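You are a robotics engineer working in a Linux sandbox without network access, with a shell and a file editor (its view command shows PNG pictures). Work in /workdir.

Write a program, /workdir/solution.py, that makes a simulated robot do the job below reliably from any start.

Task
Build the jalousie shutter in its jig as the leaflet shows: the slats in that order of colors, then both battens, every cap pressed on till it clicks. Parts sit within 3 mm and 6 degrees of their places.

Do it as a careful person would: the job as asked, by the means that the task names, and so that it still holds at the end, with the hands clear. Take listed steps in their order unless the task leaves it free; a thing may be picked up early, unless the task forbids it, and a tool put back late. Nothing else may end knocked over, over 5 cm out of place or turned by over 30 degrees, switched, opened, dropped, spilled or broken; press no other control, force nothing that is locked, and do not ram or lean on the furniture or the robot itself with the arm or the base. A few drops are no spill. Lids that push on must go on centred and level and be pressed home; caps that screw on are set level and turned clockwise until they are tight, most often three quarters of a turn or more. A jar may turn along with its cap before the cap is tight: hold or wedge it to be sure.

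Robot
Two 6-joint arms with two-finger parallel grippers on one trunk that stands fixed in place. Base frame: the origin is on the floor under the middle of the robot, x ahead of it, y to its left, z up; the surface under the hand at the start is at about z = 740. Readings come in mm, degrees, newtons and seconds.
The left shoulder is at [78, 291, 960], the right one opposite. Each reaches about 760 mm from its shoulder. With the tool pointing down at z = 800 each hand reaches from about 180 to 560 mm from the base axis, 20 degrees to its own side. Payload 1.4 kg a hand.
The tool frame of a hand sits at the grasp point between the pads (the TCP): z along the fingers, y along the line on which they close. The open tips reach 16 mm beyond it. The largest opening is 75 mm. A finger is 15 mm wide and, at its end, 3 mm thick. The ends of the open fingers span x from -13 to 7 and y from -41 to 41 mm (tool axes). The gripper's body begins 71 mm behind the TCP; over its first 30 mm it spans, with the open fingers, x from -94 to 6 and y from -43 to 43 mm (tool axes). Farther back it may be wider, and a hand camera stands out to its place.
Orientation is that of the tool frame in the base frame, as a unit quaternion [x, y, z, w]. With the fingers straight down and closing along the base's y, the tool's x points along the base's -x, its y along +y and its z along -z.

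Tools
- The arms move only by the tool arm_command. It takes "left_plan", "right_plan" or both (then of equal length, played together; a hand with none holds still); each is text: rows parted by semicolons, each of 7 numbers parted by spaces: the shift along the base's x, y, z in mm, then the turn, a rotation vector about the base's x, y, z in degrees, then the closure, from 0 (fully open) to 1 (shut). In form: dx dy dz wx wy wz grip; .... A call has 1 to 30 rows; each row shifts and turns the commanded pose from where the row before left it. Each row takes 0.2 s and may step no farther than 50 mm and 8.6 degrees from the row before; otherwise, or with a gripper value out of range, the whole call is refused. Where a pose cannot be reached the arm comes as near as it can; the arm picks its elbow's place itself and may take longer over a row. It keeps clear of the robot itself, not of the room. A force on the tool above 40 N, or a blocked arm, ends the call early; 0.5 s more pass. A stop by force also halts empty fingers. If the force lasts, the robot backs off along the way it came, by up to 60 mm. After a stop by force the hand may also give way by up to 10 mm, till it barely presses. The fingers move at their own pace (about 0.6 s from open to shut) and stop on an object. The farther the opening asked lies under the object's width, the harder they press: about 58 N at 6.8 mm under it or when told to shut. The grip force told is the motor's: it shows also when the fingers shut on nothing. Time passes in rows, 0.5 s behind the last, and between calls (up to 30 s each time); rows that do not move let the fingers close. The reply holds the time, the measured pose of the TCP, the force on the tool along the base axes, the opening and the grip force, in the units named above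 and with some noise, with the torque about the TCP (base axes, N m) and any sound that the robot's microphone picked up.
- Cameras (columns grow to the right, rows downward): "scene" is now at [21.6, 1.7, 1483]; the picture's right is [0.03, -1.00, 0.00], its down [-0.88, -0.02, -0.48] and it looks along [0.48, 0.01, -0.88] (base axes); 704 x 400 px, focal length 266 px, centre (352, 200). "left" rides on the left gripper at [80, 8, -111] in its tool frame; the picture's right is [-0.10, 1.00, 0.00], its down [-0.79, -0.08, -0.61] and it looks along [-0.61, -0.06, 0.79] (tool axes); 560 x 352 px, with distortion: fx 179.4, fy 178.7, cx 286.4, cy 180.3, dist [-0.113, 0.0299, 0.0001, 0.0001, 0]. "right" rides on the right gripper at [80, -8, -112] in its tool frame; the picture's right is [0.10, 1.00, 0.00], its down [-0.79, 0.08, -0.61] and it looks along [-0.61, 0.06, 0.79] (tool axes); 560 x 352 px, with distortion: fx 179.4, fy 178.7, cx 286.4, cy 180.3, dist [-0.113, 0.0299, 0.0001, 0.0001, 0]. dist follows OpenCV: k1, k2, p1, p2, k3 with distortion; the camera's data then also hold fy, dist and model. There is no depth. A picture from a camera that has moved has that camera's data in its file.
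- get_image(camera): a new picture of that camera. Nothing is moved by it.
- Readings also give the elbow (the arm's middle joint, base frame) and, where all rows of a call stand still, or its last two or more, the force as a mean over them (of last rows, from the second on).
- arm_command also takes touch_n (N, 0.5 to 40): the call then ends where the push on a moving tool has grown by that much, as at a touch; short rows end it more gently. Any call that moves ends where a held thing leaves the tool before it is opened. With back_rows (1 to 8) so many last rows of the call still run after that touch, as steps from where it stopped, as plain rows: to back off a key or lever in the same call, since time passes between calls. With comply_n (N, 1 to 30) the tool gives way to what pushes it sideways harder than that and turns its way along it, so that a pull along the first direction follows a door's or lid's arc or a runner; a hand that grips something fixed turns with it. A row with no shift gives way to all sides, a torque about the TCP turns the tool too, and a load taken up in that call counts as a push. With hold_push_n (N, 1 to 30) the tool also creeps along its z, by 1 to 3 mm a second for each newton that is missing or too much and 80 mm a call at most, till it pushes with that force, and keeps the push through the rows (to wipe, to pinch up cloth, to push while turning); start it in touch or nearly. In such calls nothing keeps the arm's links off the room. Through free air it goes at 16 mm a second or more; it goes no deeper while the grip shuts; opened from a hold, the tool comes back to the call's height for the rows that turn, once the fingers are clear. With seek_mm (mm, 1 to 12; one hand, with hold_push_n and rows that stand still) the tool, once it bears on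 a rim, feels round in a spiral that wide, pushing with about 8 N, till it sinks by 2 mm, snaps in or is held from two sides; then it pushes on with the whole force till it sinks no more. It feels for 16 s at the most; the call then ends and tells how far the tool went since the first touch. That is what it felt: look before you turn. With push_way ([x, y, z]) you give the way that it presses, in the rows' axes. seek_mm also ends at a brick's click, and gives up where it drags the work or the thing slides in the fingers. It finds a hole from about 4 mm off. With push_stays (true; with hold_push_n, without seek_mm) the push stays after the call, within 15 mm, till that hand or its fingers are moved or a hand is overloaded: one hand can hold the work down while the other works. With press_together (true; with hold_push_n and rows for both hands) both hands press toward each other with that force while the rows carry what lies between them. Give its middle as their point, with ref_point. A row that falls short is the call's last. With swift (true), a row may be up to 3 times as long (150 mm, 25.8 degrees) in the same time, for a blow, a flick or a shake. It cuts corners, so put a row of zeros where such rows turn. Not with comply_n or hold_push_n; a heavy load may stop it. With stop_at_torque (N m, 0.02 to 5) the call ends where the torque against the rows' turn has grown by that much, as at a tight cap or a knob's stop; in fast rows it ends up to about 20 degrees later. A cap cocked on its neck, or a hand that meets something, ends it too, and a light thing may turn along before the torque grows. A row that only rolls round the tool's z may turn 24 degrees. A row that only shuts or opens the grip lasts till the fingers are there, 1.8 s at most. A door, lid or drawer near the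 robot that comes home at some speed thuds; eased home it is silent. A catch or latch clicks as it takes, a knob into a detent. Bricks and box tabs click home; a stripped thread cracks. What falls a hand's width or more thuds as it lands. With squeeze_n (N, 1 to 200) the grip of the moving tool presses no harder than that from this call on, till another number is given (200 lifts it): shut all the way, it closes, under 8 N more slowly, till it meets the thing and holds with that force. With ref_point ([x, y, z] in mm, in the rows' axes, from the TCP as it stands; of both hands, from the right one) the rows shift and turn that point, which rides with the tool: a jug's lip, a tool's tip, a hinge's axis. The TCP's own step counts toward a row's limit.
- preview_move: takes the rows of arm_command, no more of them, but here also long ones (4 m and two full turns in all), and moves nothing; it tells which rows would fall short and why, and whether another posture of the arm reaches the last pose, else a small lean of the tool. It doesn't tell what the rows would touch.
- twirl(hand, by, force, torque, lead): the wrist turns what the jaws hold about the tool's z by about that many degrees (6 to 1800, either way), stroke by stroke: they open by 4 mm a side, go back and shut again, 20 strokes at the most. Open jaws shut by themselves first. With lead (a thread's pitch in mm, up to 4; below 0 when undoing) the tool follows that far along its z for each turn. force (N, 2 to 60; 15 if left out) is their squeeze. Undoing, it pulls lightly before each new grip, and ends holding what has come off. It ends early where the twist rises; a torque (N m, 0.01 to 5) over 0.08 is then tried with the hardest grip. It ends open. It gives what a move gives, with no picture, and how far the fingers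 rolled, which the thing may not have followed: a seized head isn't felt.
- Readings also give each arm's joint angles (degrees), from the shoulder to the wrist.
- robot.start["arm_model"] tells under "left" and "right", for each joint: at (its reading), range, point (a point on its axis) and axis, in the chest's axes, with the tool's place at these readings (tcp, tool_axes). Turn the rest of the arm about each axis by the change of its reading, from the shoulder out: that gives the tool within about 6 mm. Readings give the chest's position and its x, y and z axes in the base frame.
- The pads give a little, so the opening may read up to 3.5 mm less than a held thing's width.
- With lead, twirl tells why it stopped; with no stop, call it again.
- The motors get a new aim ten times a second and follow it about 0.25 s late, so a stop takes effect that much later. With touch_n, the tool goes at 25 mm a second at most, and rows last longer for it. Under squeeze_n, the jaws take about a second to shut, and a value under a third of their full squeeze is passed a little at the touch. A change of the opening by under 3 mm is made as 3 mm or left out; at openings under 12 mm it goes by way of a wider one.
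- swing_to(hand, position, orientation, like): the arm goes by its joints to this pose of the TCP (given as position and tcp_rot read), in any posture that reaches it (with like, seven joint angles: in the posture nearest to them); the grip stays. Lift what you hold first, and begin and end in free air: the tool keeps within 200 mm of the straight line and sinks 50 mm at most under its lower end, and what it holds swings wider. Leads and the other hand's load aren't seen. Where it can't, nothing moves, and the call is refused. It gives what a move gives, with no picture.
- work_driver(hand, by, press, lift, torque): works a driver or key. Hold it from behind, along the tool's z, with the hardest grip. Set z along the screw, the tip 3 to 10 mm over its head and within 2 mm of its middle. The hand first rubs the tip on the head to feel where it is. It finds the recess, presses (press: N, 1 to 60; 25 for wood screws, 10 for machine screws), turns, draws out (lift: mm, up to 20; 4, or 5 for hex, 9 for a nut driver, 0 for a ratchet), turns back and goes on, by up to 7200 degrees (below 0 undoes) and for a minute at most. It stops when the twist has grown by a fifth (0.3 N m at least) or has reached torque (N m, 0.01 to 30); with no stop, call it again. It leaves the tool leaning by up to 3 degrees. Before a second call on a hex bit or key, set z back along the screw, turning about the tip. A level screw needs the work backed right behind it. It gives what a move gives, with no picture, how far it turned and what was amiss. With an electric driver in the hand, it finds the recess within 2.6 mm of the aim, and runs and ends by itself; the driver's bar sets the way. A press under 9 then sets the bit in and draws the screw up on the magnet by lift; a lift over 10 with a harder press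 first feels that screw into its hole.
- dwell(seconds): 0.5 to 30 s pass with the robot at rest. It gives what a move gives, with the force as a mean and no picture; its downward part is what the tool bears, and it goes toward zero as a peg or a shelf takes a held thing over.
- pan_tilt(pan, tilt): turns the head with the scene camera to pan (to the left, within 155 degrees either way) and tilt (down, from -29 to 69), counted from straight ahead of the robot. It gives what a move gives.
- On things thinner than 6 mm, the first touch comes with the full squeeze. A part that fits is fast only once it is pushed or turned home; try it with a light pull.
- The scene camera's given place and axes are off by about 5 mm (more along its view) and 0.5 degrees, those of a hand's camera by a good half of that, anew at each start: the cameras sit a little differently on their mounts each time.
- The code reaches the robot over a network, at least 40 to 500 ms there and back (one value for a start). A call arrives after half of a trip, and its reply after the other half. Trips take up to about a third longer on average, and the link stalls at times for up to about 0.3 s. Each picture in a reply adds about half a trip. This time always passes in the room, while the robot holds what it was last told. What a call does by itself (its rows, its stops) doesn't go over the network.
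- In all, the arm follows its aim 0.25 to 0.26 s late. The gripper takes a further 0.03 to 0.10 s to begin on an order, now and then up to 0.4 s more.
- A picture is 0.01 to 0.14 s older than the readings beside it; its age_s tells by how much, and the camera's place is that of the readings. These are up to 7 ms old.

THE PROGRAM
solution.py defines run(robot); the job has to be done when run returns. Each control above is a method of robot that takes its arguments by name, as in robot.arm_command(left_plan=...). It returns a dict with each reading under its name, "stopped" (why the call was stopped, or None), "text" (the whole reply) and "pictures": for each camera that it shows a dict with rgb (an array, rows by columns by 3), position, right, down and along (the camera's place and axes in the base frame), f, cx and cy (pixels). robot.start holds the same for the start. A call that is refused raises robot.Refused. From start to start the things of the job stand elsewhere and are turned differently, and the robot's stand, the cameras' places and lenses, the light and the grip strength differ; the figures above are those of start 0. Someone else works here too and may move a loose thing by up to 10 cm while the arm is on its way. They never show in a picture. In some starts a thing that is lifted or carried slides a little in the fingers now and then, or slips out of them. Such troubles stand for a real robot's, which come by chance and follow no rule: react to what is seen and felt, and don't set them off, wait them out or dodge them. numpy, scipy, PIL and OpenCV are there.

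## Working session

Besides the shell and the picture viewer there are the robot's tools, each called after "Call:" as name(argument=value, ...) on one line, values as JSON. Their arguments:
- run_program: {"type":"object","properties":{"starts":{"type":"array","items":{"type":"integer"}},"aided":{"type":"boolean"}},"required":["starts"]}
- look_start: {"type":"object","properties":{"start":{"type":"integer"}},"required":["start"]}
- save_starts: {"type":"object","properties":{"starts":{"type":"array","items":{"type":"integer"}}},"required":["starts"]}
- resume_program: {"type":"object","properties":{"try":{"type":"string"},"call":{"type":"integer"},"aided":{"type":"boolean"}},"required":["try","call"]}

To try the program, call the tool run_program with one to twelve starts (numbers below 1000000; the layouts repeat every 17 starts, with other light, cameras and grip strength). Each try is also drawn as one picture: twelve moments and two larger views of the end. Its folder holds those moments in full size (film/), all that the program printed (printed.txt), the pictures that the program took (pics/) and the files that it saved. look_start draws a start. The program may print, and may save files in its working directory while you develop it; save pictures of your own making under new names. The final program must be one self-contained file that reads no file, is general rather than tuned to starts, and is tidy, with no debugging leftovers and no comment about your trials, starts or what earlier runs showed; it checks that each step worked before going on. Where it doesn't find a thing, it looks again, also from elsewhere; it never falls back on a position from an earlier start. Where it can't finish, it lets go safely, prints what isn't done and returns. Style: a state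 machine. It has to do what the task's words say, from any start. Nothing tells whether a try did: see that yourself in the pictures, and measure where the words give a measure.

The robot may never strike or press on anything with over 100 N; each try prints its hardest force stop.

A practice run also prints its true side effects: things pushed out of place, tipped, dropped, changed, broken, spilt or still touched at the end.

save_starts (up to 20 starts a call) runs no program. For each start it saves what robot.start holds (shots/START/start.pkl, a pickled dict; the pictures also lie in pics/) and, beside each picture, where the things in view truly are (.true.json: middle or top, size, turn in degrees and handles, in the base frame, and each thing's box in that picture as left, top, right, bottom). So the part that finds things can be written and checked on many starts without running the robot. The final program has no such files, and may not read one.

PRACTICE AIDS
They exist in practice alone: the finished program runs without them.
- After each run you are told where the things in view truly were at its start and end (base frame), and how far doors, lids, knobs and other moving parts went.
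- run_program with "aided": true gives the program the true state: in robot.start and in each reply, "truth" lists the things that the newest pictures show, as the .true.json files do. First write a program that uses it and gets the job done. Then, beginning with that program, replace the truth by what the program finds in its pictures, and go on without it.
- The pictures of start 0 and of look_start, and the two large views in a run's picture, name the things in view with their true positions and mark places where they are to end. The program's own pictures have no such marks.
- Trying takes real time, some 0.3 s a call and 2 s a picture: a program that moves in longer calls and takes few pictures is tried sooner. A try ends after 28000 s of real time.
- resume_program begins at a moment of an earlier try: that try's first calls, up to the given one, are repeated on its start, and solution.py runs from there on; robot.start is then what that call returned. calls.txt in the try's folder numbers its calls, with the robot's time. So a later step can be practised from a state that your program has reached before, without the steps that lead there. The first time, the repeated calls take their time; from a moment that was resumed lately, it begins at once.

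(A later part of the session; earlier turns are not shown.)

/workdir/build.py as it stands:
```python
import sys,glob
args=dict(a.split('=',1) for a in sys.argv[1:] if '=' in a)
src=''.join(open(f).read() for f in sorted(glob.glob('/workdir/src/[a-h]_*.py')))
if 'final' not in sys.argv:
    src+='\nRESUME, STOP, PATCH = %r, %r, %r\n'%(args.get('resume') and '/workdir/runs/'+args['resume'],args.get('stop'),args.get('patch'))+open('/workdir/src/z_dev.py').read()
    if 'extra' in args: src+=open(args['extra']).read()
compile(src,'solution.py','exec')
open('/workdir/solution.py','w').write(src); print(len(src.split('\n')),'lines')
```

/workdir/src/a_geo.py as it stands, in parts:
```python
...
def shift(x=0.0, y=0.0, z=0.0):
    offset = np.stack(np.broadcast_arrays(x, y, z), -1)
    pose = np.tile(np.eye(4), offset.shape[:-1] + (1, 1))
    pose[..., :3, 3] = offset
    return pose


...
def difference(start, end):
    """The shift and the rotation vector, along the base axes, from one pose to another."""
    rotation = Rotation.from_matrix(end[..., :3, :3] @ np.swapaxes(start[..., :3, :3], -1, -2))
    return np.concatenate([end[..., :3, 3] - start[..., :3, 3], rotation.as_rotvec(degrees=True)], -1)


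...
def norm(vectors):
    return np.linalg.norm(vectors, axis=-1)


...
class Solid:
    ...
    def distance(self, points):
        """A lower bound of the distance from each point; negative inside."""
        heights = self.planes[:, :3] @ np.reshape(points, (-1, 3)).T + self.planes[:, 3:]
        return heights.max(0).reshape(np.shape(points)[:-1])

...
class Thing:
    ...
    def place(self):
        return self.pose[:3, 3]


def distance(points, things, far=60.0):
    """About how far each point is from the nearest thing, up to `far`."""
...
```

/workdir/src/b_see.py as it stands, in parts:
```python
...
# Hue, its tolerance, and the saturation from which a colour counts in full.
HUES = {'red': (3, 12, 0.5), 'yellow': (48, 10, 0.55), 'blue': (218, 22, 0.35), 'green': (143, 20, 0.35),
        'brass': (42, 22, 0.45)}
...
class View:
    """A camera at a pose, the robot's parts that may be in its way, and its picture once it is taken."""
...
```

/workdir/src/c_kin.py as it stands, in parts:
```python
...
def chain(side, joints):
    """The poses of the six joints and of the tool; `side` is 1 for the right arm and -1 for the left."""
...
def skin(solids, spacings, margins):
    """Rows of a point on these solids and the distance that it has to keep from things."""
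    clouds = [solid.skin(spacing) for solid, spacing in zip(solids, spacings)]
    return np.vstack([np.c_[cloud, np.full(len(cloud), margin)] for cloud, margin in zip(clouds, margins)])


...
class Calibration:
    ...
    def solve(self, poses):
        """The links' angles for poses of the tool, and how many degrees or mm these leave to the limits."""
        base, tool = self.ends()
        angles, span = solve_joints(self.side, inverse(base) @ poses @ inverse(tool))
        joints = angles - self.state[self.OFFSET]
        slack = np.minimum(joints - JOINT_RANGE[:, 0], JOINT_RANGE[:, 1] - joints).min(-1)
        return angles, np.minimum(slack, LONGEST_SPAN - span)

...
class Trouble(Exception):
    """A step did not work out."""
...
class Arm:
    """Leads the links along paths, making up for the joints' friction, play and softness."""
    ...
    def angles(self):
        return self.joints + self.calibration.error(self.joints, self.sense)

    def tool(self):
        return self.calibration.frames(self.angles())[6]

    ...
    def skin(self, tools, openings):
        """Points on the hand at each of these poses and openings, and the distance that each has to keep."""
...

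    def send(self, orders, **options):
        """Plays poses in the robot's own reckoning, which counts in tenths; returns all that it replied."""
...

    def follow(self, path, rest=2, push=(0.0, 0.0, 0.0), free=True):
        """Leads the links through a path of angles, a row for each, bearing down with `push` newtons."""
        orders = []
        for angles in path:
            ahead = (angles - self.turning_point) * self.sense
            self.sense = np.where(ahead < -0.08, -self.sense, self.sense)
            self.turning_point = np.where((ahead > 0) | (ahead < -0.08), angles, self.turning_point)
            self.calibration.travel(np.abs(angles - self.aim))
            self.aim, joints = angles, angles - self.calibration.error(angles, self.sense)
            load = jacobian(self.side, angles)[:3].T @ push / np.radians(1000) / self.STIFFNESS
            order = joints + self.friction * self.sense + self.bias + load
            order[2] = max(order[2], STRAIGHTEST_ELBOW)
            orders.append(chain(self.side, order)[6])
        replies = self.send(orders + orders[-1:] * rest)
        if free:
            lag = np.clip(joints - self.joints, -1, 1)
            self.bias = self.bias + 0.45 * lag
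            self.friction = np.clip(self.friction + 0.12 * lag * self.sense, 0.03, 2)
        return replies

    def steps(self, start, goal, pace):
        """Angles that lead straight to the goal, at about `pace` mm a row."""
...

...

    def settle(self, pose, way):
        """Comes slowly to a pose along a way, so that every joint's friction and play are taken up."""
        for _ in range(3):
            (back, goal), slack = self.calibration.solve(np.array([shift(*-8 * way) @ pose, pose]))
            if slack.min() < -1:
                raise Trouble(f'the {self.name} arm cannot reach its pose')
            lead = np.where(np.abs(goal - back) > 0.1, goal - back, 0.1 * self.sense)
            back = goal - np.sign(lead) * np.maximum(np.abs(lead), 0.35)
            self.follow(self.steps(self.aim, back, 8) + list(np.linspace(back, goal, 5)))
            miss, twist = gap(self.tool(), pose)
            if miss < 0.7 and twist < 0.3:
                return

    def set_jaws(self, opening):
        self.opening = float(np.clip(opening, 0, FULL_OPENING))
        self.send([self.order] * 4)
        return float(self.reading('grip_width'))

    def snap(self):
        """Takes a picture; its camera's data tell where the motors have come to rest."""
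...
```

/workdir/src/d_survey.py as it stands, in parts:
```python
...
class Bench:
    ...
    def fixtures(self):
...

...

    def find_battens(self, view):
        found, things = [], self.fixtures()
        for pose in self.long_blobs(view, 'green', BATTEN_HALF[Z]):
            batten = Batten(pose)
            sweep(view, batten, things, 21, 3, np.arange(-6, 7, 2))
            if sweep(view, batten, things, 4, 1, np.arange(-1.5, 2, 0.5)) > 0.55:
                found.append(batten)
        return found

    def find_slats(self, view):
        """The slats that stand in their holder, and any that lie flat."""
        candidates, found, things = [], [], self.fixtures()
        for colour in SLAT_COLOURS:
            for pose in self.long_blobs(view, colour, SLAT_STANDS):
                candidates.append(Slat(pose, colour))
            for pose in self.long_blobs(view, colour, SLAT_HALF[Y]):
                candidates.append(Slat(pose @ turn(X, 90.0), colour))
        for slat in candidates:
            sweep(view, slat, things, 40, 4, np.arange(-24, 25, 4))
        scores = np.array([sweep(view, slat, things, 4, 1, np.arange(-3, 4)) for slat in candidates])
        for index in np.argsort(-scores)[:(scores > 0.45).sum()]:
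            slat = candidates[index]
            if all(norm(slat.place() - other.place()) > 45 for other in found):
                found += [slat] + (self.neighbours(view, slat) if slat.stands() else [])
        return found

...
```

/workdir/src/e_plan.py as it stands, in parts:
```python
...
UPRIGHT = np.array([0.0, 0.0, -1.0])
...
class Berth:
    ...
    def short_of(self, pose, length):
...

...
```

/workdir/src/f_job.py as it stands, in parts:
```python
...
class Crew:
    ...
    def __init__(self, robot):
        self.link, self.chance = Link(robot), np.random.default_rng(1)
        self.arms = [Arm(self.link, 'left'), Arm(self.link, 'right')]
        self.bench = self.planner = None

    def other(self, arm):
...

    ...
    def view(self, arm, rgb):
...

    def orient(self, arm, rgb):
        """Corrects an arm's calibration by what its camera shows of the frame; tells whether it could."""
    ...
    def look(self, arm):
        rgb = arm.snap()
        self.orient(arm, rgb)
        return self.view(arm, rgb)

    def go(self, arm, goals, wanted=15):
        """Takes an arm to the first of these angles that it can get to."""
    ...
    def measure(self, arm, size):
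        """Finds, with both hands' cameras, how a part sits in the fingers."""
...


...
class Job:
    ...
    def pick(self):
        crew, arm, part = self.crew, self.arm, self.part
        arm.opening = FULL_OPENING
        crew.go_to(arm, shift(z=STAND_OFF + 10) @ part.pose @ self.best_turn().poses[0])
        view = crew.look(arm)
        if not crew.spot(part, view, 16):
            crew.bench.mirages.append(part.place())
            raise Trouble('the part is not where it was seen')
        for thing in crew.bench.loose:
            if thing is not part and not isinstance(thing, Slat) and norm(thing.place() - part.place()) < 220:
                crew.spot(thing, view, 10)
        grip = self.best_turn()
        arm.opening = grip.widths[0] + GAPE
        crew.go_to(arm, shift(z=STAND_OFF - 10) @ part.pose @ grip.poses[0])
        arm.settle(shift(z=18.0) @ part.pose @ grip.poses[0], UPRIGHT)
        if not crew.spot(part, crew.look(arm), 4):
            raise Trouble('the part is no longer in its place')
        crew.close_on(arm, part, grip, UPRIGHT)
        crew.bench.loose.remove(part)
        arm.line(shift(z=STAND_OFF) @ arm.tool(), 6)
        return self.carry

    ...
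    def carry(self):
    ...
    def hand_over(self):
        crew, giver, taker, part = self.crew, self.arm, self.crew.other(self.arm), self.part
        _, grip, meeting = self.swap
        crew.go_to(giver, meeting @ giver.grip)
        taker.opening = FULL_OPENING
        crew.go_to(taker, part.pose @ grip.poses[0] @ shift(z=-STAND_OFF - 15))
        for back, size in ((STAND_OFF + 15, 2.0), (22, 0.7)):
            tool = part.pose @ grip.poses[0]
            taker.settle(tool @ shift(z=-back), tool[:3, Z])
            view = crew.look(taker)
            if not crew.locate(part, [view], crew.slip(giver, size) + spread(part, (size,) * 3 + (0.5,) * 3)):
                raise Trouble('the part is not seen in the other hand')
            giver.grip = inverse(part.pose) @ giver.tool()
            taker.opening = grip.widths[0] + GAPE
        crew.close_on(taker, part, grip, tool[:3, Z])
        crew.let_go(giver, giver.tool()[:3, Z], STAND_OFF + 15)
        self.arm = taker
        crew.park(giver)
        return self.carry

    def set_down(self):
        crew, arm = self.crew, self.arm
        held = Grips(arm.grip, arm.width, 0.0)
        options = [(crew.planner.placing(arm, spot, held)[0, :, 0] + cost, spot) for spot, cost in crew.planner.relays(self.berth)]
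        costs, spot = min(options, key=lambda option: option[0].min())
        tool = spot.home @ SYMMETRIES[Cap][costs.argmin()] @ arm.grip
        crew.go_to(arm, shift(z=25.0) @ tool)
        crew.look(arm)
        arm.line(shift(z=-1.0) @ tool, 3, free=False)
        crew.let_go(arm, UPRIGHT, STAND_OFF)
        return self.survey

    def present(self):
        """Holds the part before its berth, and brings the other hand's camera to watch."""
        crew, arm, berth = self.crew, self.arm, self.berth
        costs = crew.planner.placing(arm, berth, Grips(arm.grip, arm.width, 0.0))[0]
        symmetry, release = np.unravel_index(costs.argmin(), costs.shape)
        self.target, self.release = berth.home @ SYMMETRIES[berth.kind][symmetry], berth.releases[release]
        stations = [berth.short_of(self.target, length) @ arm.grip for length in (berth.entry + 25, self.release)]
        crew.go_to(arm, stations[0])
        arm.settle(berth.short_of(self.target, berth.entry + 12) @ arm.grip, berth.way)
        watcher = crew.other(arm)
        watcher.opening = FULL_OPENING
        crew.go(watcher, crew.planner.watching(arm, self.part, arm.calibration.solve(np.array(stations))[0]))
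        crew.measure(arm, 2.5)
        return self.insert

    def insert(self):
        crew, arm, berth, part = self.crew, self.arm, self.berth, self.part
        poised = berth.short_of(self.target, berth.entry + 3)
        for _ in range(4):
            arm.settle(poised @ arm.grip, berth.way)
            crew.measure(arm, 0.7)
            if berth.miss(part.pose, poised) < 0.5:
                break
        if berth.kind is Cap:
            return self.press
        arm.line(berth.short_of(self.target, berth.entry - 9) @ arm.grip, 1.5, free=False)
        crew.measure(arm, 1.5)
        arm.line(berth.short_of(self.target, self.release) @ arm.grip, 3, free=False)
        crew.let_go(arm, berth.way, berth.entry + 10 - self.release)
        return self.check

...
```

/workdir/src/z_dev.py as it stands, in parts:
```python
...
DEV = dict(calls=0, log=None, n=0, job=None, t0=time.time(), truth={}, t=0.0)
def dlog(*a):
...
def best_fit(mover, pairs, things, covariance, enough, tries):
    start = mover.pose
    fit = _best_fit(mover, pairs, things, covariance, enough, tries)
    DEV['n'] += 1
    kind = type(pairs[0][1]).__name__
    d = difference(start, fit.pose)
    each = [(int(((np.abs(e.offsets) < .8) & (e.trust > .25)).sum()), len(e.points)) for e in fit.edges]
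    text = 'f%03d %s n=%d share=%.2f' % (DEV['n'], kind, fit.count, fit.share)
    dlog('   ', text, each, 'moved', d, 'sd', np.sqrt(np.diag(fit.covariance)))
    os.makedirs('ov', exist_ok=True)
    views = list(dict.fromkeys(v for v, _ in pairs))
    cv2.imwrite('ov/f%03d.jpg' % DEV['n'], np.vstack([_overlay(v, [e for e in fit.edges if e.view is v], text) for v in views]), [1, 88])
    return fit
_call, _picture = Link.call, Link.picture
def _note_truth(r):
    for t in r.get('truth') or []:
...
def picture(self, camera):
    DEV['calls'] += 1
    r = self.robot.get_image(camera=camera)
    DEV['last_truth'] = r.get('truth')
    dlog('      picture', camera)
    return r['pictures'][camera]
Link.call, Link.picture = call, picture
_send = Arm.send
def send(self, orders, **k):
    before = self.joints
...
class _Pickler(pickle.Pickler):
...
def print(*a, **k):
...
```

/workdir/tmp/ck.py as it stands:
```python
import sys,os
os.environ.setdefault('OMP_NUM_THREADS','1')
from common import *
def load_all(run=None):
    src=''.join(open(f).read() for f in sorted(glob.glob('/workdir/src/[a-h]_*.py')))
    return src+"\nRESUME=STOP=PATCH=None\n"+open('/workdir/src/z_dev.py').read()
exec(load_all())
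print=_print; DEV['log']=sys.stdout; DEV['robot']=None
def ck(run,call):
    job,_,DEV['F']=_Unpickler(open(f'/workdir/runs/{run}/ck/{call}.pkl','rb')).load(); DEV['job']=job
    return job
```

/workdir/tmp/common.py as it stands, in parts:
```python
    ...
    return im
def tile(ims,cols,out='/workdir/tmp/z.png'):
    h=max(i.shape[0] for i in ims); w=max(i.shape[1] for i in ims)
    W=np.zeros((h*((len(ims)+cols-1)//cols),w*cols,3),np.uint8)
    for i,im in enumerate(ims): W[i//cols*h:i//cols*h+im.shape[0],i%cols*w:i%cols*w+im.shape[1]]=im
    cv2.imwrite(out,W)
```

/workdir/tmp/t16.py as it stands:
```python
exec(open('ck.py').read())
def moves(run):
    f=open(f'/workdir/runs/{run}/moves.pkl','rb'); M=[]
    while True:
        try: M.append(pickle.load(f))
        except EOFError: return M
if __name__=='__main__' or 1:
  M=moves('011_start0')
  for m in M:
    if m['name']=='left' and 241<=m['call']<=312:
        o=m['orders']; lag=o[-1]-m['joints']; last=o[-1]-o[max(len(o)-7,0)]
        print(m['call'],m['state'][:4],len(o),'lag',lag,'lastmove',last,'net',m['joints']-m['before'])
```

Call:
run_program(starts=[0], aided=true)

```text
start 0: the program ran to its end; ended at 131 s after 55 calls; force stops 0; side effects: none; picture: runs/013_start0/film.png
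truly, at the start (base frame, mm): blue slat middle [510.0, 336.0, 771.0], turned -79.0 degrees; yellow slat middle [481.0, 493.0, 771.0], turned -79.0 degrees; red slat middle [503.0, 375.0, 771.0], turned -79.0 degrees; yellow slat middle [518.0, 297.0, 771.0], turned -79.0 degrees; blue slat middle [488.0, 454.0, 771.0], turned -79.0 degrees; red slat middle [495.0, 415.0, 771.0], turned -79.0 degrees; green batten middle [579.0, -150.0, 744.0], turned -6.0 degrees; green batten middle [600.0, -235.0, 744.0], turned 0.0 degrees; brass dome cap middle [488.0, -429.0, 747.0], turned -158.0 degrees; brass dome cap middle [440.0, -284.0, 747.0], turned 88.0 degrees; brass dome cap middle [265.0, -111.0, 747.0], turned -110.0 degrees; brass dome cap middle [533.0, -291.0, 747.0], turned -156.0 degrees; shutter frame middle [545.0, 80.0, 773.0], turned -90.0 degrees; slat holder middle [499.0, 395.0, 751.0], turned -79.0 degrees
truly, at the end (base frame, mm): blue slat middle [510.0, 336.0, 771.0], turned -79.0 degrees; yellow slat middle [481.0, 493.0, 771.0], turned -79.0 degrees; red slat middle [503.0, 375.0, 771.0], turned -79.0 degrees; yellow slat middle [518.0, 297.0, 771.0], turned -79.0 degrees; blue slat middle [488.0, 454.0, 771.0], turned -79.0 degrees; red slat middle [495.0, 415.0, 771.0], turned -79.0 degrees; green batten middle [579.0, -150.0, 744.0], turned -6.0 degrees; green batten middle [600.0, -235.0, 744.0], turned 0.0 degrees; brass dome cap middle [488.0, -429.0, 747.0], turned -158.0 degrees; brass dome cap middle [440.0, -284.0, 747.0], turned 88.0 degrees; brass dome cap middle [265.0, -111.0, 747.0], turned -110.0 degrees; brass dome cap middle [533.0, -291.0, 747.0], turned -156.0 degrees; shutter frame middle [545.0, 80.0, 773.0], turned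 -90.0 degrees; leaflet middle [782.0, 135.0, 873.0], turned -85.0 degrees; slat holder middle [499.0, 395.0, 751.0], turned -79.0 degrees
```

```bash
cd /workdir/tmp && cat > t17.py <<'E'
exec(open('t16.py').read().split("if __name__")[0])
M=moves(sys.argv[1])
for m in M[1:]:
    o=chain(-1,m['orders'][-1])[6]; r=chain(-1,m['joints'])[6]
    d=difference(o,r)
    print(m['call'],len(m['orders']),d, m['orders'][-1]-m['read'][[0,1,3,4,5,6]])
E
python3 t17.py 013_start0
```

```text
3 4 [-1.42  0.95  2.06  0.08  0.24 -0.07] [ 0.   0.4 -0.1 -0.5  0.1  0.1]
4 8 [-1.62 -1.05 -3.74 -0.1   0.8   0.16] [-0.1 -0.6  0.5 -0.8  0.4 -0.5]
5 8 [-1.52 -1.65 -3.24 -0.14  0.76 -0.11] [-0.1 -0.5  0.4 -0.6  0.5 -0.2]
6 8 [-1.72 -1.15 -3.94 -0.25  0.77 -0.14] [-0.1 -0.4  0.1 -0.4  0.7 -0.2]
8 8 [-2.82 -0.05 -4.54 -0.1   0.8   0.16] [ 0.  -0.4 -0.1 -0.5  0.5 -0.5]
9 8 [-1.42 -1.05 -4.44 -0.43  0.61  0.  ] [ 0.  -0.2 -0.4  0.2  0.7 -0.3]
10 8 [-1.82 -0.85 -4.24 -0.21  0.7   0.1 ] [-0.1 -0.3 -0.1 -0.2  0.6 -0.4]
12 13 [-2.02 -0.25 -4.14 -0.14  0.87 -0.08] [ 0.  -0.2 -0.2 -0.2  0.6  0. ]
13 13 [-2.32 -0.85 -4.44 -0.31  0.77 -0.04] [ 0.  -0.3 -0.2 -0.2  0.6 -0.3]
14 13 [-2.22 -0.95 -3.64 -0.42  0.77 -0.07] [ 0.  -0.1 -0.3 -0.2  0.7 -0.2]
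16 13 [-1.02 -0.75 -1.44 -0.55  0.12 -0.06] [ 0.   0.2 -0.6  0.4  0.5 -0.2]
17 13 [-2.22 -0.25 -3.44 -0.25  0.66 -0.18] [ 0.  -0.1 -0.4  0.   0.6 -0.1]
18 13 [-2.52 -0.35 -3.44 -0.5   0.64 -0.14] [ 0.   0.1 -0.7  0.2  0.7 -0.1]
20 16 [-1.72 -1.45 -2.94 -0.25  0.67  0.2 ] [-0.1 -0.5  0.4 -0.8  0.5 -0.6]
21 16 [-1.72 -1.05 -4.14 -0.35  0.68  0.17] [ 0.  -0.4  0.1 -0.4  0.7 -0.4]
22 16 [-2.22 -0.75 -3.54 -0.35  0.68  0.17] [ 0.  -0.2 -0.1 -0.4  0.6 -0.4]
24 16 [-1.82 -0.55 -3.24 -0.18  0.73 -0.01] [ 0.  -0.4  0.2 -0.6  0.5 -0.3]
25 16 [-1.92 -1.15 -3.34 -0.32  0.71  0.07] [ 0.  -0.3  0.1 -0.5  0.7 -0.4]
26 16 [-2.32 -1.65 -3.34 -0.25  0.77 -0.14] [-0.1 -0.3 -0.  -0.5  0.6 -0.3]
28 11 [-2.12 -1.65 -2.84 -0.4   0.53 -0.14] [-0.1 -0.2 -0.  -0.3  0.5 -0.4]
29 11 [-1.72 -0.95 -3.04 -0.32  0.71  0.07] [ 0.  -0.4  0.3 -0.5  0.6 -0.4]
30 11 [-2.32 -1.15 -3.94 -0.42  0.77 -0.07] [ 0.  -0.2 -0.2 -0.2  0.8 -0.3]
32 11 [-1.82 -1.05 -4.04 -0.32  0.71  0.07] [ 0.  -0.3 -0.1 -0.2  0.6 -0.3]
33 11 [-2.32 -1.15 -3.24 -0.39  0.81 -0.17] [-0.1 -0.2 -0.  -0.4  0.7 -0.3]
34 11 [-2.72 -1.25 -2.84 -0.28  0.74 -0.04] [-0.1  0.  -0.3 -0.3  0.7 -0.3]
36 7 [-1.72 -1.55 -3.44 -0.34  0.84  0.1 ] [-0.1 -0.6  0.6 -0.8  0.6 -0.6]
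37 7 [-1.72 -0.05 -3.24 -0.34  0.95  0.13] [ 0.1 -0.4  0.3 -0.7  0.7 -0.3]
38 7 [-1.92 -0.85 -3.14 -0.39  0.81 -0.17] [ 0.  -0.3  0.1 -0.4  0.8 -0.2]
40 7 [-2.22 -0.65 -3.44 -0.21  0.81  0.13] [ 0.  -0.4  0.2 -0.7  0.6 -0.4]
41 7 [-1.62 -1.25 -3.94 -0.41  0.78  0.31] [ 0.  -0.6  0.5 -0.8  0.6 -0.7]
42 7 [-1.52 -1.05 -3.74 -0.38  0.81  0.21] [ 0.  -0.6  0.6 -0.9  0.7 -0.6]
44 2 [-0.93 -0.75 -3.56 -0.43  0.92  0.18] [ 0.05 -0.68  0.76 -0.9   0.79 -0.48]
45 2 [-1.35 -1.05 -3.58 -0.24  0.88  0.19] [-0.01 -0.76  0.72 -0.99  0.48 -0.56]
46 2 [-1.36 -0.46 -3.5  -0.2   0.81  0.27] [ 0.04 -0.73  0.68 -0.99  0.57 -0.43]
47 2 [-1.77 -1.06 -3.63 -0.24  1.08  0.17] [-0.01 -0.71  0.84 -1.18  0.66 -0.51]
48 2 [-2.17 -1.47 -3.55 -0.3   1.02  0.22] [-0.06 -0.79  0.89 -1.37  0.75 -0.59]
49 2 [-1.68 -1.58 -3.77 -0.25  1.02  0.19] [-0.02 -0.87  0.95 -1.27  0.64 -0.57]
50 2 [-2.18 -1.49 -3.9  -0.17  1.08  0.2 ] [-0.07 -0.75  0.91 -1.26  0.73 -0.65]
51 2 [-1.78 -1.1  -3.93 -0.23  1.08  0.14] [-0.02 -0.72  0.87 -1.26  0.82 -0.52]
52 2 [-2.07 -1.61 -4.05 -0.19  0.91  0.18] [-0.08 -0.6   0.53 -0.86  0.61 -0.6 ]
53 2 [-1.87 -1.22 -4.18 -0.35  0.91  0.09] [-0.03 -0.68  0.59 -0.85  0.7  -0.58]
54 2 [-2.16 -1.73 -4.31 -0.4   1.02  0.06] [-0.08 -0.76  0.75 -1.05  0.79 -0.66]
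55 2 [-1.85 -1.45 -4.14 -0.35  1.22  0.1 ] [-0.03 -0.84  0.91 -1.24  0.88 -0.54]
```

```bash
cd /workdir && cat > ovz.py <<'E'
import cv2,numpy as np,sys
# ovz.py run fNNN[:view[:x0,y0,x1,y1]] ... -> tmp/z.png ; crops around the marked points
run=sys.argv[1]; out=[]; S=420
for a in sys.argv[2:]:
    im=cv2.imread(f'runs/{run}/ov/f{int(a):03d}.jpg'); h=704 if im.shape[1]==1120 else 800
    for k in range(im.shape[0]//h):
        v=im[k*h:(k+1)*h]; b,g,r=[v[...,i].astype(int) for i in range(3)]
        m=((g>190)&(r<110)&(b<110))|((r>190)&(b>190)&(g<110)); m[:24]=0
        ys,xs=np.nonzero(m)
        if len(xs)<3: c=cv2.resize(v,(S,S))
        else:
            x0,x1=np.percentile(xs,(1,99)); y0,y1=np.percentile(ys,(1,99)); s=int(max(x1-x0,y1-y0,70)/2+22); cx,cy=int((x0+x1)/2),int((y0+y1)/2)
            p=cv2.copyMakeBorder(v,s,s,s,s,cv2.BORDER_CONSTANT); c=cv2.resize(p[cy:cy+2*s,cx:cx+2*s],(S,S),interpolation=cv2.INTER_CUBIC)
        cv2.putText(c,f'{a}.{k}',(3,14),0,.5,(0,255,255),1); out.append(c)
cols=min(len(out),4 if len(out)>6 or len(out)==4 else 3); out+=[out[0]*0]*(-len(out)%cols)
cv2.imwrite('tmp/z.png',np.vstack([np.hstack(out[i:i+cols]) for i in range(0,len(out),cols)]))
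E
python3 ovz.py 011_start0 94 120 146
```

```text
(no output)
```

View /workdir/tmp/z.png

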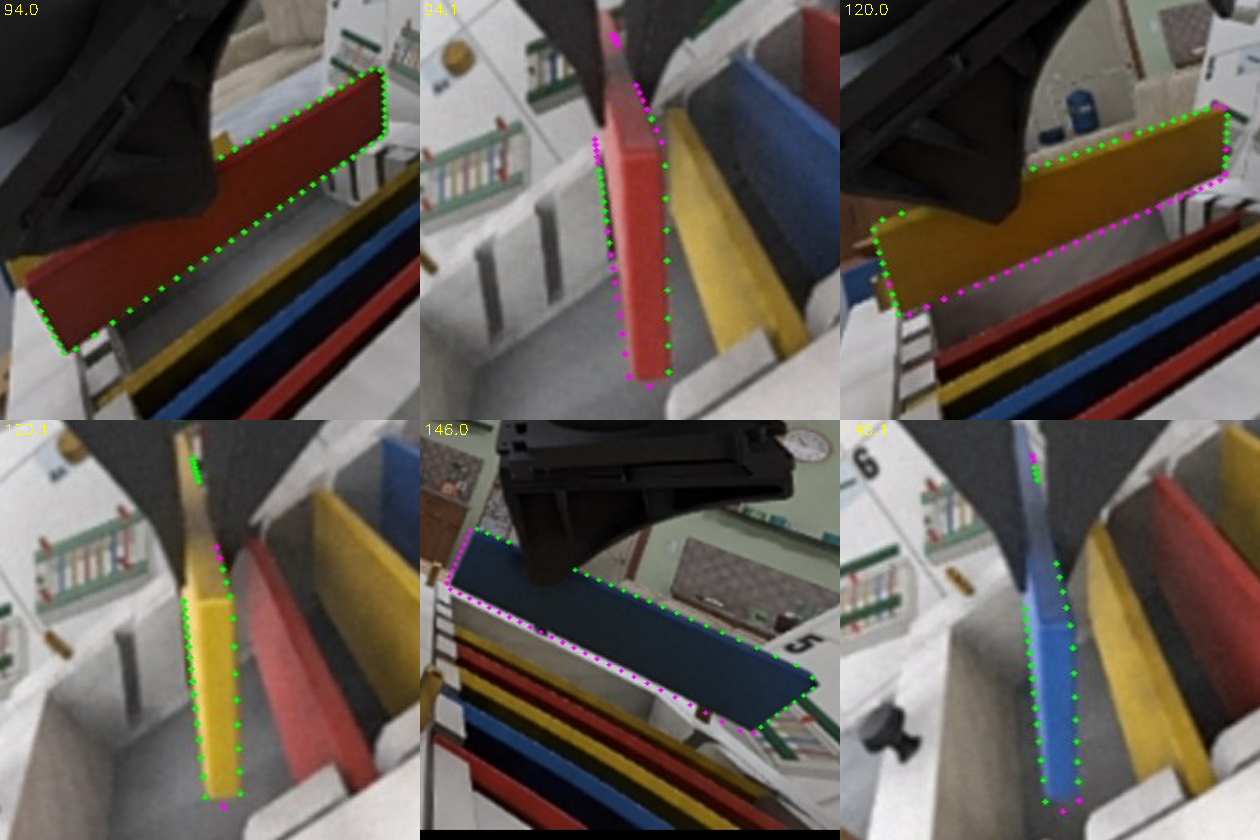

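```bash
cd /workdir && ls runs/011_start0/pics | head -5 && ls runs/011_start0/pics | tail -3 && grep picture runs/011_start0/dev.txt | sed -n '1p;$p' && python3 - <<'E'
s=open('src/b_see.py').read()
s=s.replace("'green': (143, 20, 0.35)","'green': (143, 20, 0.24)")
open('src/b_see.py','w').write(s)

s=open('src/d_survey.py').read()
s=s.replace("""            if all(norm(slat.place() - other.place()) > 45 for other in found):
""","""            if self.is_free(slat) and all(norm(slat.place() - other.place()) > 45 for other in found):
""")
s=s.replace("""np.arange(-1.5, 2, 0.5)) > 0.55:""","""np.arange(-1.5, 2, 0.5)) > 0.55 and self.is_free(batten):""")
s=s.replace("""    def find_battens(self, view):""","""    def is_free(self, part):
        return distance(carry(part.pose, part.SOLID.skin(14)), self.fixtures()).min() > -5

    def find_battens(self, view):""")
open('src/d_survey.py','w').write(s)

s=open('src/c_kin.py').read()
s=s.replace("def follow(self, path, rest=2, push=(0.0, 0.0, 0.0), free=True):","def follow(self, path, rest=2, push=(0.0, 0.0, 0.0)):")
s=s.replace("""        replies = self.send(orders + orders[-1:] * rest)
        if free:
            lag = np.clip(joints - self.joints, -1, 1)
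            self.bias = self.bias + 0.45 * lag
            self.friction = np.clip(self.friction + 0.12 * lag * self.sense, 0.03, 2)
        return replies
""","""        return self.send(orders + orders[-1:] * rest)
""")
old=s[s.index("    def settle(self, pose, way):"):s.index("    def set_jaws(")]
new='''    def settle(self, pose, way, tolerance=1.2):
        """Comes slowly to a pose along a way, so that every joint's friction and play are taken up."""
        for attempt in range(5):
            (back, goal), slack = self.calibration.solve(np.array([shift(*-6 * way) @ pose, pose]))
            if slack.min() < -1:
                raise Trouble(f'the {self.name} arm cannot reach its pose')
            lead = np.where(np.abs(goal - back) > 0.1, goal - back, 0.1 * self.sense)
            back = goal - np.sign(lead) * np.maximum(np.abs(lead), 0.35)
            self.follow(self.steps(self.aim, back, 8) + list(np.linspace(back, goal, 5)), rest=1)
            lag = np.clip(self.aim - self.angles(), -1.5, 1.5) * (0.7 if attempt == 0 else 0.45)
            self.bias, self.friction = self.bias + 0.85 * lag, np.clip(self.friction + 0.15 * lag * self.sense, 0.03, 2)
            miss = difference(pose, self.tool())
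            if max(norm(np.cross(miss[:3], way)), abs(miss[:3] @ way) / 2, norm(miss[3:]) * 1.3) < tolerance:
                return

'''
s=s.replace(old,new)
open('src/c_kin.py','w').write(s)

s=open('src/f_job.py').read()
s=s.replace(", free=False","")
s=s.replace("""        rgb = arm.snap()
        self.orient(arm, rgb)
        return self.view(arm, rgb)
""","""        rgb = arm.snap()
        if arm.order is not self.oriented.get(arm) and self.orient(arm, rgb):
            self.oriented[arm] = arm.order
        return self.view(arm, rgb)
""").replace("self.bench = self.planner = None\n","self.bench, self.planner, self.oriented = None, None, {}\n")
s=s.replace("""        for _ in range(4):
            arm.settle(poised @ arm.grip, berth.way)
            crew.measure(arm, 0.7)
            if berth.miss(part.pose, poised) < 0.5:
                break
""","""        arm.settle(poised @ arm.grip, berth.way, 0.9)
        crew.measure(arm, 1.0)
        if berth.miss(part.pose, poised) > 0.6:
            arm.settle(poised @ arm.grip, berth.way, 0.5)
""")
s=s.replace("arm.settle(berth.short_of(self.target, berth.entry + 12) @ arm.grip, berth.way)","arm.settle(berth.short_of(self.target, berth.entry + 12) @ arm.grip, berth.way, 3.0)")
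s=s.replace("arm.settle(shift(z=18.0) @ part.pose @ grip.poses[0], UPRIGHT)","arm.settle(shift(z=18.0) @ part.pose @ grip.poses[0], UPRIGHT, 3.0)")
s=s.replace("taker.settle(tool @ shift(z=-back), tool[:3, Z])","taker.settle(tool @ shift(z=-back), tool[:3, Z], 3.0)")
open('src/f_job.py','w').write(s)

s=open('src/z_dev.py').read()
s=s.replace("""    os.makedirs('ov', exist_ok=True)
""","""    os.makedirs('ov', exist_ok=True)
    saved = [(v, v.rgb, v.hue, v.saturation, v.shades) for v in dict.fromkeys(v for v, _ in pairs)]
    for v, *_ in saved: v.rgb, v.hue, v.saturation, v.shades = None, None, None, {}
    with open('ov/f%03d.pkl' % DEV['n'], 'wb') as f: _Pickler(f).dump((mover, start, pairs, things, covariance, DEV.get('last_truth')))
    for v, *rest in saved: v.rgb, v.hue, v.saturation, v.shades = rest
""")
s=s.replace("""    dlog('      picture', camera)
""","""    dlog('      picture', camera)
    DEV.setdefault('pics', {})[r['pictures'][camera]['rgb'][::16, ::16].tobytes()] = (DEV['calls'], camera)
""")
s=s.replace("_send = Arm.send\n","""_view_init = View.__init__
def view_init(self, lens, pose, parts, rgb=None):
    _view_init(self, lens, pose, parts, rgb)
    if rgb is not None: self.source = DEV.get('pics', {}).get(rgb[::16, ::16].tobytes())
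View.__init__ = view_init
_send = Arm.send
""")
open('src/z_dev.py','w').write(s)
E
python3 build.py resume=011_start0/ck/319.pkl "patch=job.crew.oriented={}"
```

```text
173_scene.json
173_scene.png
175_left.json
175_left.png
180_left.json
373_right.png
378_right.json
378_right.png
[136 326s/87s]       picture scene
[328 752s/479s]       picture right
1887 lines
```

Call:
resume_program(try="011_start0", call=319, aided=true)

```text
start 0: the program ran to its end; ended at 982 s after 107 calls; force stops 0; side effects: none; picture: runs/014_start0/film.png
truly, at the start (base frame, mm): blue slat middle [510.0, 336.0, 771.0], turned -79.0 degrees; yellow slat middle [481.0, 493.0, 771.0], turned -79.0 degrees; red slat middle [503.0, 375.0, 771.0], turned -79.0 degrees; yellow slat middle [518.0, 297.0, 771.0], turned -79.0 degrees; blue slat middle [488.0, 454.0, 771.0], turned -79.0 degrees; red slat middle [495.0, 415.0, 771.0], turned -79.0 degrees; green batten middle [579.0, -150.0, 744.0], turned -6.0 degrees; green batten middle [600.0, -235.0, 744.0], turned 0.0 degrees; brass dome cap middle [488.0, -429.0, 747.0], turned -158.0 degrees; brass dome cap middle [440.0, -284.0, 747.0], turned 88.0 degrees; brass dome cap middle [265.0, -111.0, 747.0], turned -110.0 degrees; brass dome cap middle [533.0, -291.0, 747.0], turned -156.0 degrees; shutter frame middle [545.0, 80.0, 773.0], turned -90.0 degrees; slat holder middle [499.0, 395.0, 751.0], turned -79.0 degrees
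truly, at the end (base frame, mm): blue slat middle [545.0, 171.0, 765.0], turned -90.0 degrees; yellow slat middle [544.0, 63.0, 765.0], turned -90.0 degrees; red slat middle [544.0, 99.0, 765.0], turned -90.0 degrees; yellow slat middle [545.0, 135.0, 765.0], turned -90.0 degrees; blue slat middle [545.0, 27.0, 765.0], turned -90.0 degrees; red slat middle [545.0, -9.0, 765.0], turned -90.0 degrees; green batten middle [462.0, 80.0, 792.0], turned 90.0 degrees; green batten middle [628.0, 79.0, 792.0], turned 90.0 degrees; brass dome cap middle [488.0, -429.0, 747.0], turned -158.0 degrees; brass dome cap middle [440.0, -284.0, 747.0], turned 88.0 degrees; brass dome cap middle [265.0, -111.0, 747.0], turned -110.0 degrees; brass dome cap middle [628.0, -30.0, 803.0], turned -172.0 degrees; slat holder middle [499.0, 395.0, 751.0], turned -79.0 degrees; yellow fork post middle [600.0, -725.0, 835.0], turned -90.0 degrees
pick: the left arm finds no free way
not done: cap 2, cap 3, cap 4
real 566 s, robot 982 s, calls 426
```

```bash
cd /workdir; wc -l src/*.py; cat build.py; cat src/a_geo.py
```

```text
  269 src/a_geo.py
  235 src/b_see.py
   67 src/base0.py
  367 src/c_kin.py
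  143 src/d_survey.py
  346 src/e_plan.py
  377 src/f_job.py
  147 src/z_dev.py
 1951 total
import sys,glob
args=dict(a.split('=',1) for a in sys.argv[1:] if '=' in a)
src=''.join(open(f).read() for f in sorted(glob.glob('/workdir/src/[a-h]_*.py')))
if 'final' not in sys.argv:
    src+='\nRESUME, STOP, PATCH = %r, %r, %r\n'%(args.get('resume') and '/workdir/runs/'+args['resume'],args.get('stop'),args.get('patch'))+open('/workdir/src/z_dev.py').read()
    if 'extra' in args: src+=open(args['extra']).read()
compile(src,'solution.py','exec')
open('/workdir/solution.py','w').write(src); print(len(src.split('\n')),'lines')
"""Builds the jalousie shutter in its jig: six slats, two battens, four caps.

The shutter frame is the reference for everything. Cameras and parts are located by fitting
the edges of solid models to the pictures, and each arm is calibrated against the frame as
it works. Lengths are in mm, angles in degrees, and poses are 4 x 4 matrices in the base frame.
"""
import itertools

import cv2
import numpy as np
from scipy.sparse.csgraph import dijkstra
from scipy.spatial import ConvexHull
from scipy.spatial.transform import Rotation

X, Y, Z = 0, 1, 2
TABLE = 740.0


# ---------------------------------------------------------------- poses

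def shift(x=0.0, y=0.0, z=0.0):
    offset = np.stack(np.broadcast_arrays(x, y, z), -1)
    pose = np.tile(np.eye(4), offset.shape[:-1] + (1, 1))
    pose[..., :3, 3] = offset
    return pose


def turn(axis, degrees):
    angle = np.radians(degrees)
    i, j = (axis + 1) % 3, (axis + 2) % 3
    pose = np.tile(np.eye(4), np.shape(angle) + (1, 1))
    pose[..., i, i] = pose[..., j, j] = np.cos(angle)
    pose[..., j, i], pose[..., i, j] = np.sin(angle), -np.sin(angle)
    return pose


def inverse(pose):
    return np.linalg.inv(pose)


def carry(pose, points):
    return points @ np.swapaxes(pose[..., :3, :3], -1, -2) + pose[..., None, :3, 3]


def difference(start, end):
    """The shift and the rotation vector, along the base axes, from one pose to another."""
    rotation = Rotation.from_matrix(end[..., :3, :3] @ np.swapaxes(start[..., :3, :3], -1, -2))
    return np.concatenate([end[..., :3, 3] - start[..., :3, 3], rotation.as_rotvec(degrees=True)], -1)


def moved(pose, step):
    """A pose after a shift and a turn, both along the base axes."""
    step = np.asarray(step, float)
    result = pose.copy()
    result[..., :3, :3] = Rotation.from_rotvec(step[..., 3:], degrees=True).as_matrix() @ pose[..., :3, :3]
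    result[..., :3, 3] += step[..., :3]
    return result


def gap(start, end):
    """The distance and the angle between two poses."""
    step = difference(start, end)
    return norm(step[..., :3]), norm(step[..., 3:])


def norm(vectors):
    return np.linalg.norm(vectors, axis=-1)


def unit(vectors):
    return vectors / (norm(vectors)[..., None] + 1e-9)


def grid(*axes):
    return np.array(list(itertools.product(*axes)), float)


DOWN = turn(Y, 180.0)


# ---------------------------------------------------------------- solids

class Solid:
    """A convex body, given by its corners."""

    def __init__(self, corners):
        hull = ConvexHull(corners)
        self.corners = hull.points[hull.vertices]
        self.middle = (self.corners.min(0) + self.corners.max(0)) / 2
        self.extent = self.corners.max(0) - self.middle
        self.triangles = hull.points[hull.simplices]
        self.planes, face = np.unique(hull.equations.round(5) + 0.0, axis=0, return_inverse=True)
        edges = [(np.delete(hull.simplices[a], k), face[a], face[b])
                 for a, beside in enumerate(hull.neighbors) for k, b in enumerate(beside) if face[a] < face[b]]
        self.edges = hull.points[np.array([edge[0] for edge in edges])]
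        self.sides = np.array([edge[1:] for edge in edges])

    def distance(self, points):
        """A lower bound of the distance from each point; negative inside."""
        heights = self.planes[:, :3] @ np.reshape(points, (-1, 3)).T + self.planes[:, 3:]
        return heights.max(0).reshape(np.shape(points)[:-1])

    def hides(self, points, eye, grown):
        """Tells for each point whether the grown solid lies between it and the eye."""
        height = points @ self.planes[:, :3].T + self.planes[:, 3] - grown
        rise = (eye - points) @ self.planes[:, :3].T + 1e-9
        crossing = -height / rise
        enters = np.where(rise < 0, crossing, 1.0 / norm(eye - points)[:, None]).max(1)
        return enters < np.where(rise > 0, crossing, 1.0).min(1)

    def outline(self, eye, spacing):
        """Rows of point, tangent and inward direction along the silhouette."""
        facing = self.planes[:, :3] @ eye + self.planes[:, 3] > 0
        rims = self.edges[facing[self.sides[:, 0]] != facing[self.sides[:, 1]]]
        return np.array([(point, unit(b - a), self.corners.mean(0) - point)
                         for a, b in rims for point in along(a, b, spacing)]).reshape(-1, 3, 3)

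    def skin(self, spacing):
        """Points spread over the surface."""
        points = [self.corners]
        for triangle in self.triangles:
            count = int(norm(triangle - np.roll(triangle, 1, 0)).max() / spacing * 2) + 1
            shares = np.array([(i, j, count - i - j) for i in range(count + 1) for j in range(count + 1 - i)])
            points.append(shares @ triangle / count)
        points = np.vstack(points)
        first = np.unique((points / spacing).round(), axis=0, return_index=True)[1]
        return points[np.union1d(first, np.arange(len(self.corners)))]


def along(a, b, spacing):
    count = max(1, int(norm(b - a) / spacing + 0.5))
    return a + (b - a) * (np.arange(count)[:, None] + 0.5) / count


def box(xs, ys, zs):
    return Solid(grid(xs, ys, zs))


def lathe(profile, x=0.0, y=0.0, facets=16):
    angles = np.linspace(0, 2 * np.pi, facets, endpoint=False)
    return Solid([(x + r * np.cos(a), y + r * np.sin(a), z) for r, z in profile for a in angles])


class Thing:
    """A rigid thing in the room. One with a colour can be located by its edges."""
    spacing = 6.0

    def __init__(self, solids, pose, colour=None):
        self.solids, self.pose, self.colour = solids, pose, colour

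    def edges(self, eye):
        return np.concatenate([solid.outline(eye, self.spacing) for solid in self.solids])

    def place(self):
        return self.pose[:3, 3]


def distance(points, things, far=60.0):
    """About how far each point is from the nearest thing, up to `far`."""
    flat = np.reshape(points, (-1, 3))
    columns, result = np.ascontiguousarray(flat.T, np.float32), np.full(len(flat), far)
    low, high = columns.min(1, initial=np.inf), columns.max(1, initial=-np.inf)
    for thing in things:
        for solid in thing.solids:
            middle, reach = carry(thing.pose, solid.middle[None])[0], np.abs(thing.pose[:3, :3]) @ solid.extent + far
            if (middle - reach < high).all() and (middle + reach > low).all():
                near = np.flatnonzero((np.abs(columns - middle[:, None].astype(np.float32)) < reach[:, None]).all(0))
                result[near] = np.minimum(result[near], solid.distance(carry(inverse(thing.pose), flat[near])))
    return result.reshape(np.shape(points)[:-1])


# ---------------------------------------------------------------- the kit

FRAME_HALF, FRAME_INSIDE, FRAME_TOP = (98.0, 152.0), (66.7, 122.0), 47.0
GROOVES, GROOVE_SLANT, GROOVE_WIDTH = -105.0 + 36.0 * np.arange(6), 35.0, 7.8
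PINS, PIN_RADIUS, PIN_TOP = grid((82.5, -82.5), (-110.0, 110.0)), 2.8, 64.0
SLAT_HALF = np.array([75.0, 3.5, 23.0])
BATTEN_HALF = np.array([152.0, 15.5, 4.0])
CAP_RADIUS, CAP_HEIGHT = 7.8, 13.0
SLAT_STANDS, HOLDER_PITCH = 31.0, 40.0
SLAT_COLOURS = ('red', 'yellow', 'blue')


class Frame(Thing):
    """The shutter frame, with its origin on the table, x across its rails and y toward its knob."""

    def __init__(self, pose):
        (xo, yo), (xi, yi), top = FRAME_HALF, FRAME_INSIDE, FRAME_TOP
        solids = [box((s * xi, s * xo), (-yo, yo), (0, top)) for s in (1, -1)]
        solids += [box((-xo, xo), (s * yi, s * yo), (0, top)) for s in (1, -1)]
        solids.append(lathe([(10, top), (10, 65)], y=137.0, facets=8))
        super().__init__(solids, pose, 'white')
        up, slope = (0, 0, 1), np.tan(np.radians(GROOVE_SLANT))
        half = GROOVE_WIDTH / 2 / np.cos(np.radians(GROOVE_SLANT))
        lines = [((-xo, -148, top), (-xo, 148, top), (1, 0, 0), up), ((-xo, -115, 0), (-xo, 115, 0), up, (-1, 0, 0))]
        for s in (1, -1):
            lines += [((-94, s * yo, top), (94, s * yo, top), (0, -s, 0), up),
                      ((-63, s * yi, top), (63, s * yi, top), (0, s, 0), up),
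                      ((-60, s * yi, 0), (60, s * yi, 0), up, (0, -s, 0)),
                      ((s * xi, -115, 0), (s * xi, 115, 0), up, (-s, 0, 0)),
                      ((s * xi, 90, top), (s * xi, 118, top), (s, 0, 0), up)]
            lines += [((s * xi, y + 11, top), (s * xi, y + 24, top), (s, 0, 0), up) for y in GROOVES[:-1]]
            lines += [((s * xi, y + w * half + slope * (top - 8), 8), (s * xi, y + w * half + slope * 10, top - 10),
                       (0, w, 0), (-s, 0, 0)) for y in GROOVES for w in (1, -1)]
        self.marks = np.array([(point, unit(b - a), bright, face) for a, b, bright, face in np.array(lines, float)
                               for point in along(a, b, 6.0 if a[Z] + b[Z] else 18.0)])

    def edges(self, eye):
        facing = (unit(eye - self.marks[:, 0]) * self.marks[:, 3]).sum(1) > 0.12
        return self.marks[facing, :3]


class Jig(Thing):
    def __init__(self, pose):
        corners = [box((x * 72, x * 122), (y * 126, y * 176), (0, 12)) for x, y in grid((1, -1), (1, -1))]
        super().__init__(corners, pose)


class Pins(Thing):
    spacing = 2.5

    def __init__(self, pose):
        profile = [(PIN_RADIUS, FRAME_TOP), (PIN_RADIUS, PIN_TOP - 0.6), (PIN_RADIUS - 0.6, PIN_TOP)]
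        super().__init__([lathe(profile, x, y, 10) for x, y in PINS], pose, 'brass')


class Slat(Thing):
    """Its x runs along its length, y through its thickness and z across its width."""
    SOLID = box(*zip(-SLAT_HALF, SLAT_HALF))

    def __init__(self, pose, colour):
        super().__init__([self.SOLID], pose, colour)

    def stands(self):
        return abs(self.pose[Z, Z]) > 0.9


class Holder(Thing):
    """The piece of the holder that a slat stands in."""
    SOLIDS = [box((-45, 45), (-HOLDER_PITCH / 2, HOLDER_PITCH / 2), (-SLAT_STANDS, 22 - SLAT_STANDS))]

    def __init__(self, slat_pose):
        super().__init__(self.SOLIDS, slat_pose)


class Batten(Thing):
    """Its x runs along its length, y across its width and z along its holes."""
    SOLID = box(*zip(-BATTEN_HALF, BATTEN_HALF))

    def __init__(self, pose):
        super().__init__([self.SOLID], pose, 'green')


class Cap(Thing):
    """Its z runs from its mouth to its dome."""
    SOLID = lathe([(CAP_RADIUS, -6.5), (CAP_RADIUS, 3.5), (6.5, 4.9), (3.5, 6.1), (0.5, 6.5)])
    spacing = 2.0

    def __init__(self, pose):
        super().__init__([self.SOLID], pose, 'brass')


class Leaflet(Thing):
    """It stands on its lower edge; its y runs to the left and its z up the sheet."""
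    LEAN, RAISED = 30.0, 13.0
    SOLIDS = [box((0, 4), (-210, 210), (0, 297))]

    def __init__(self, pose):
        super().__init__(self.SOLIDS, pose, 'white')
```

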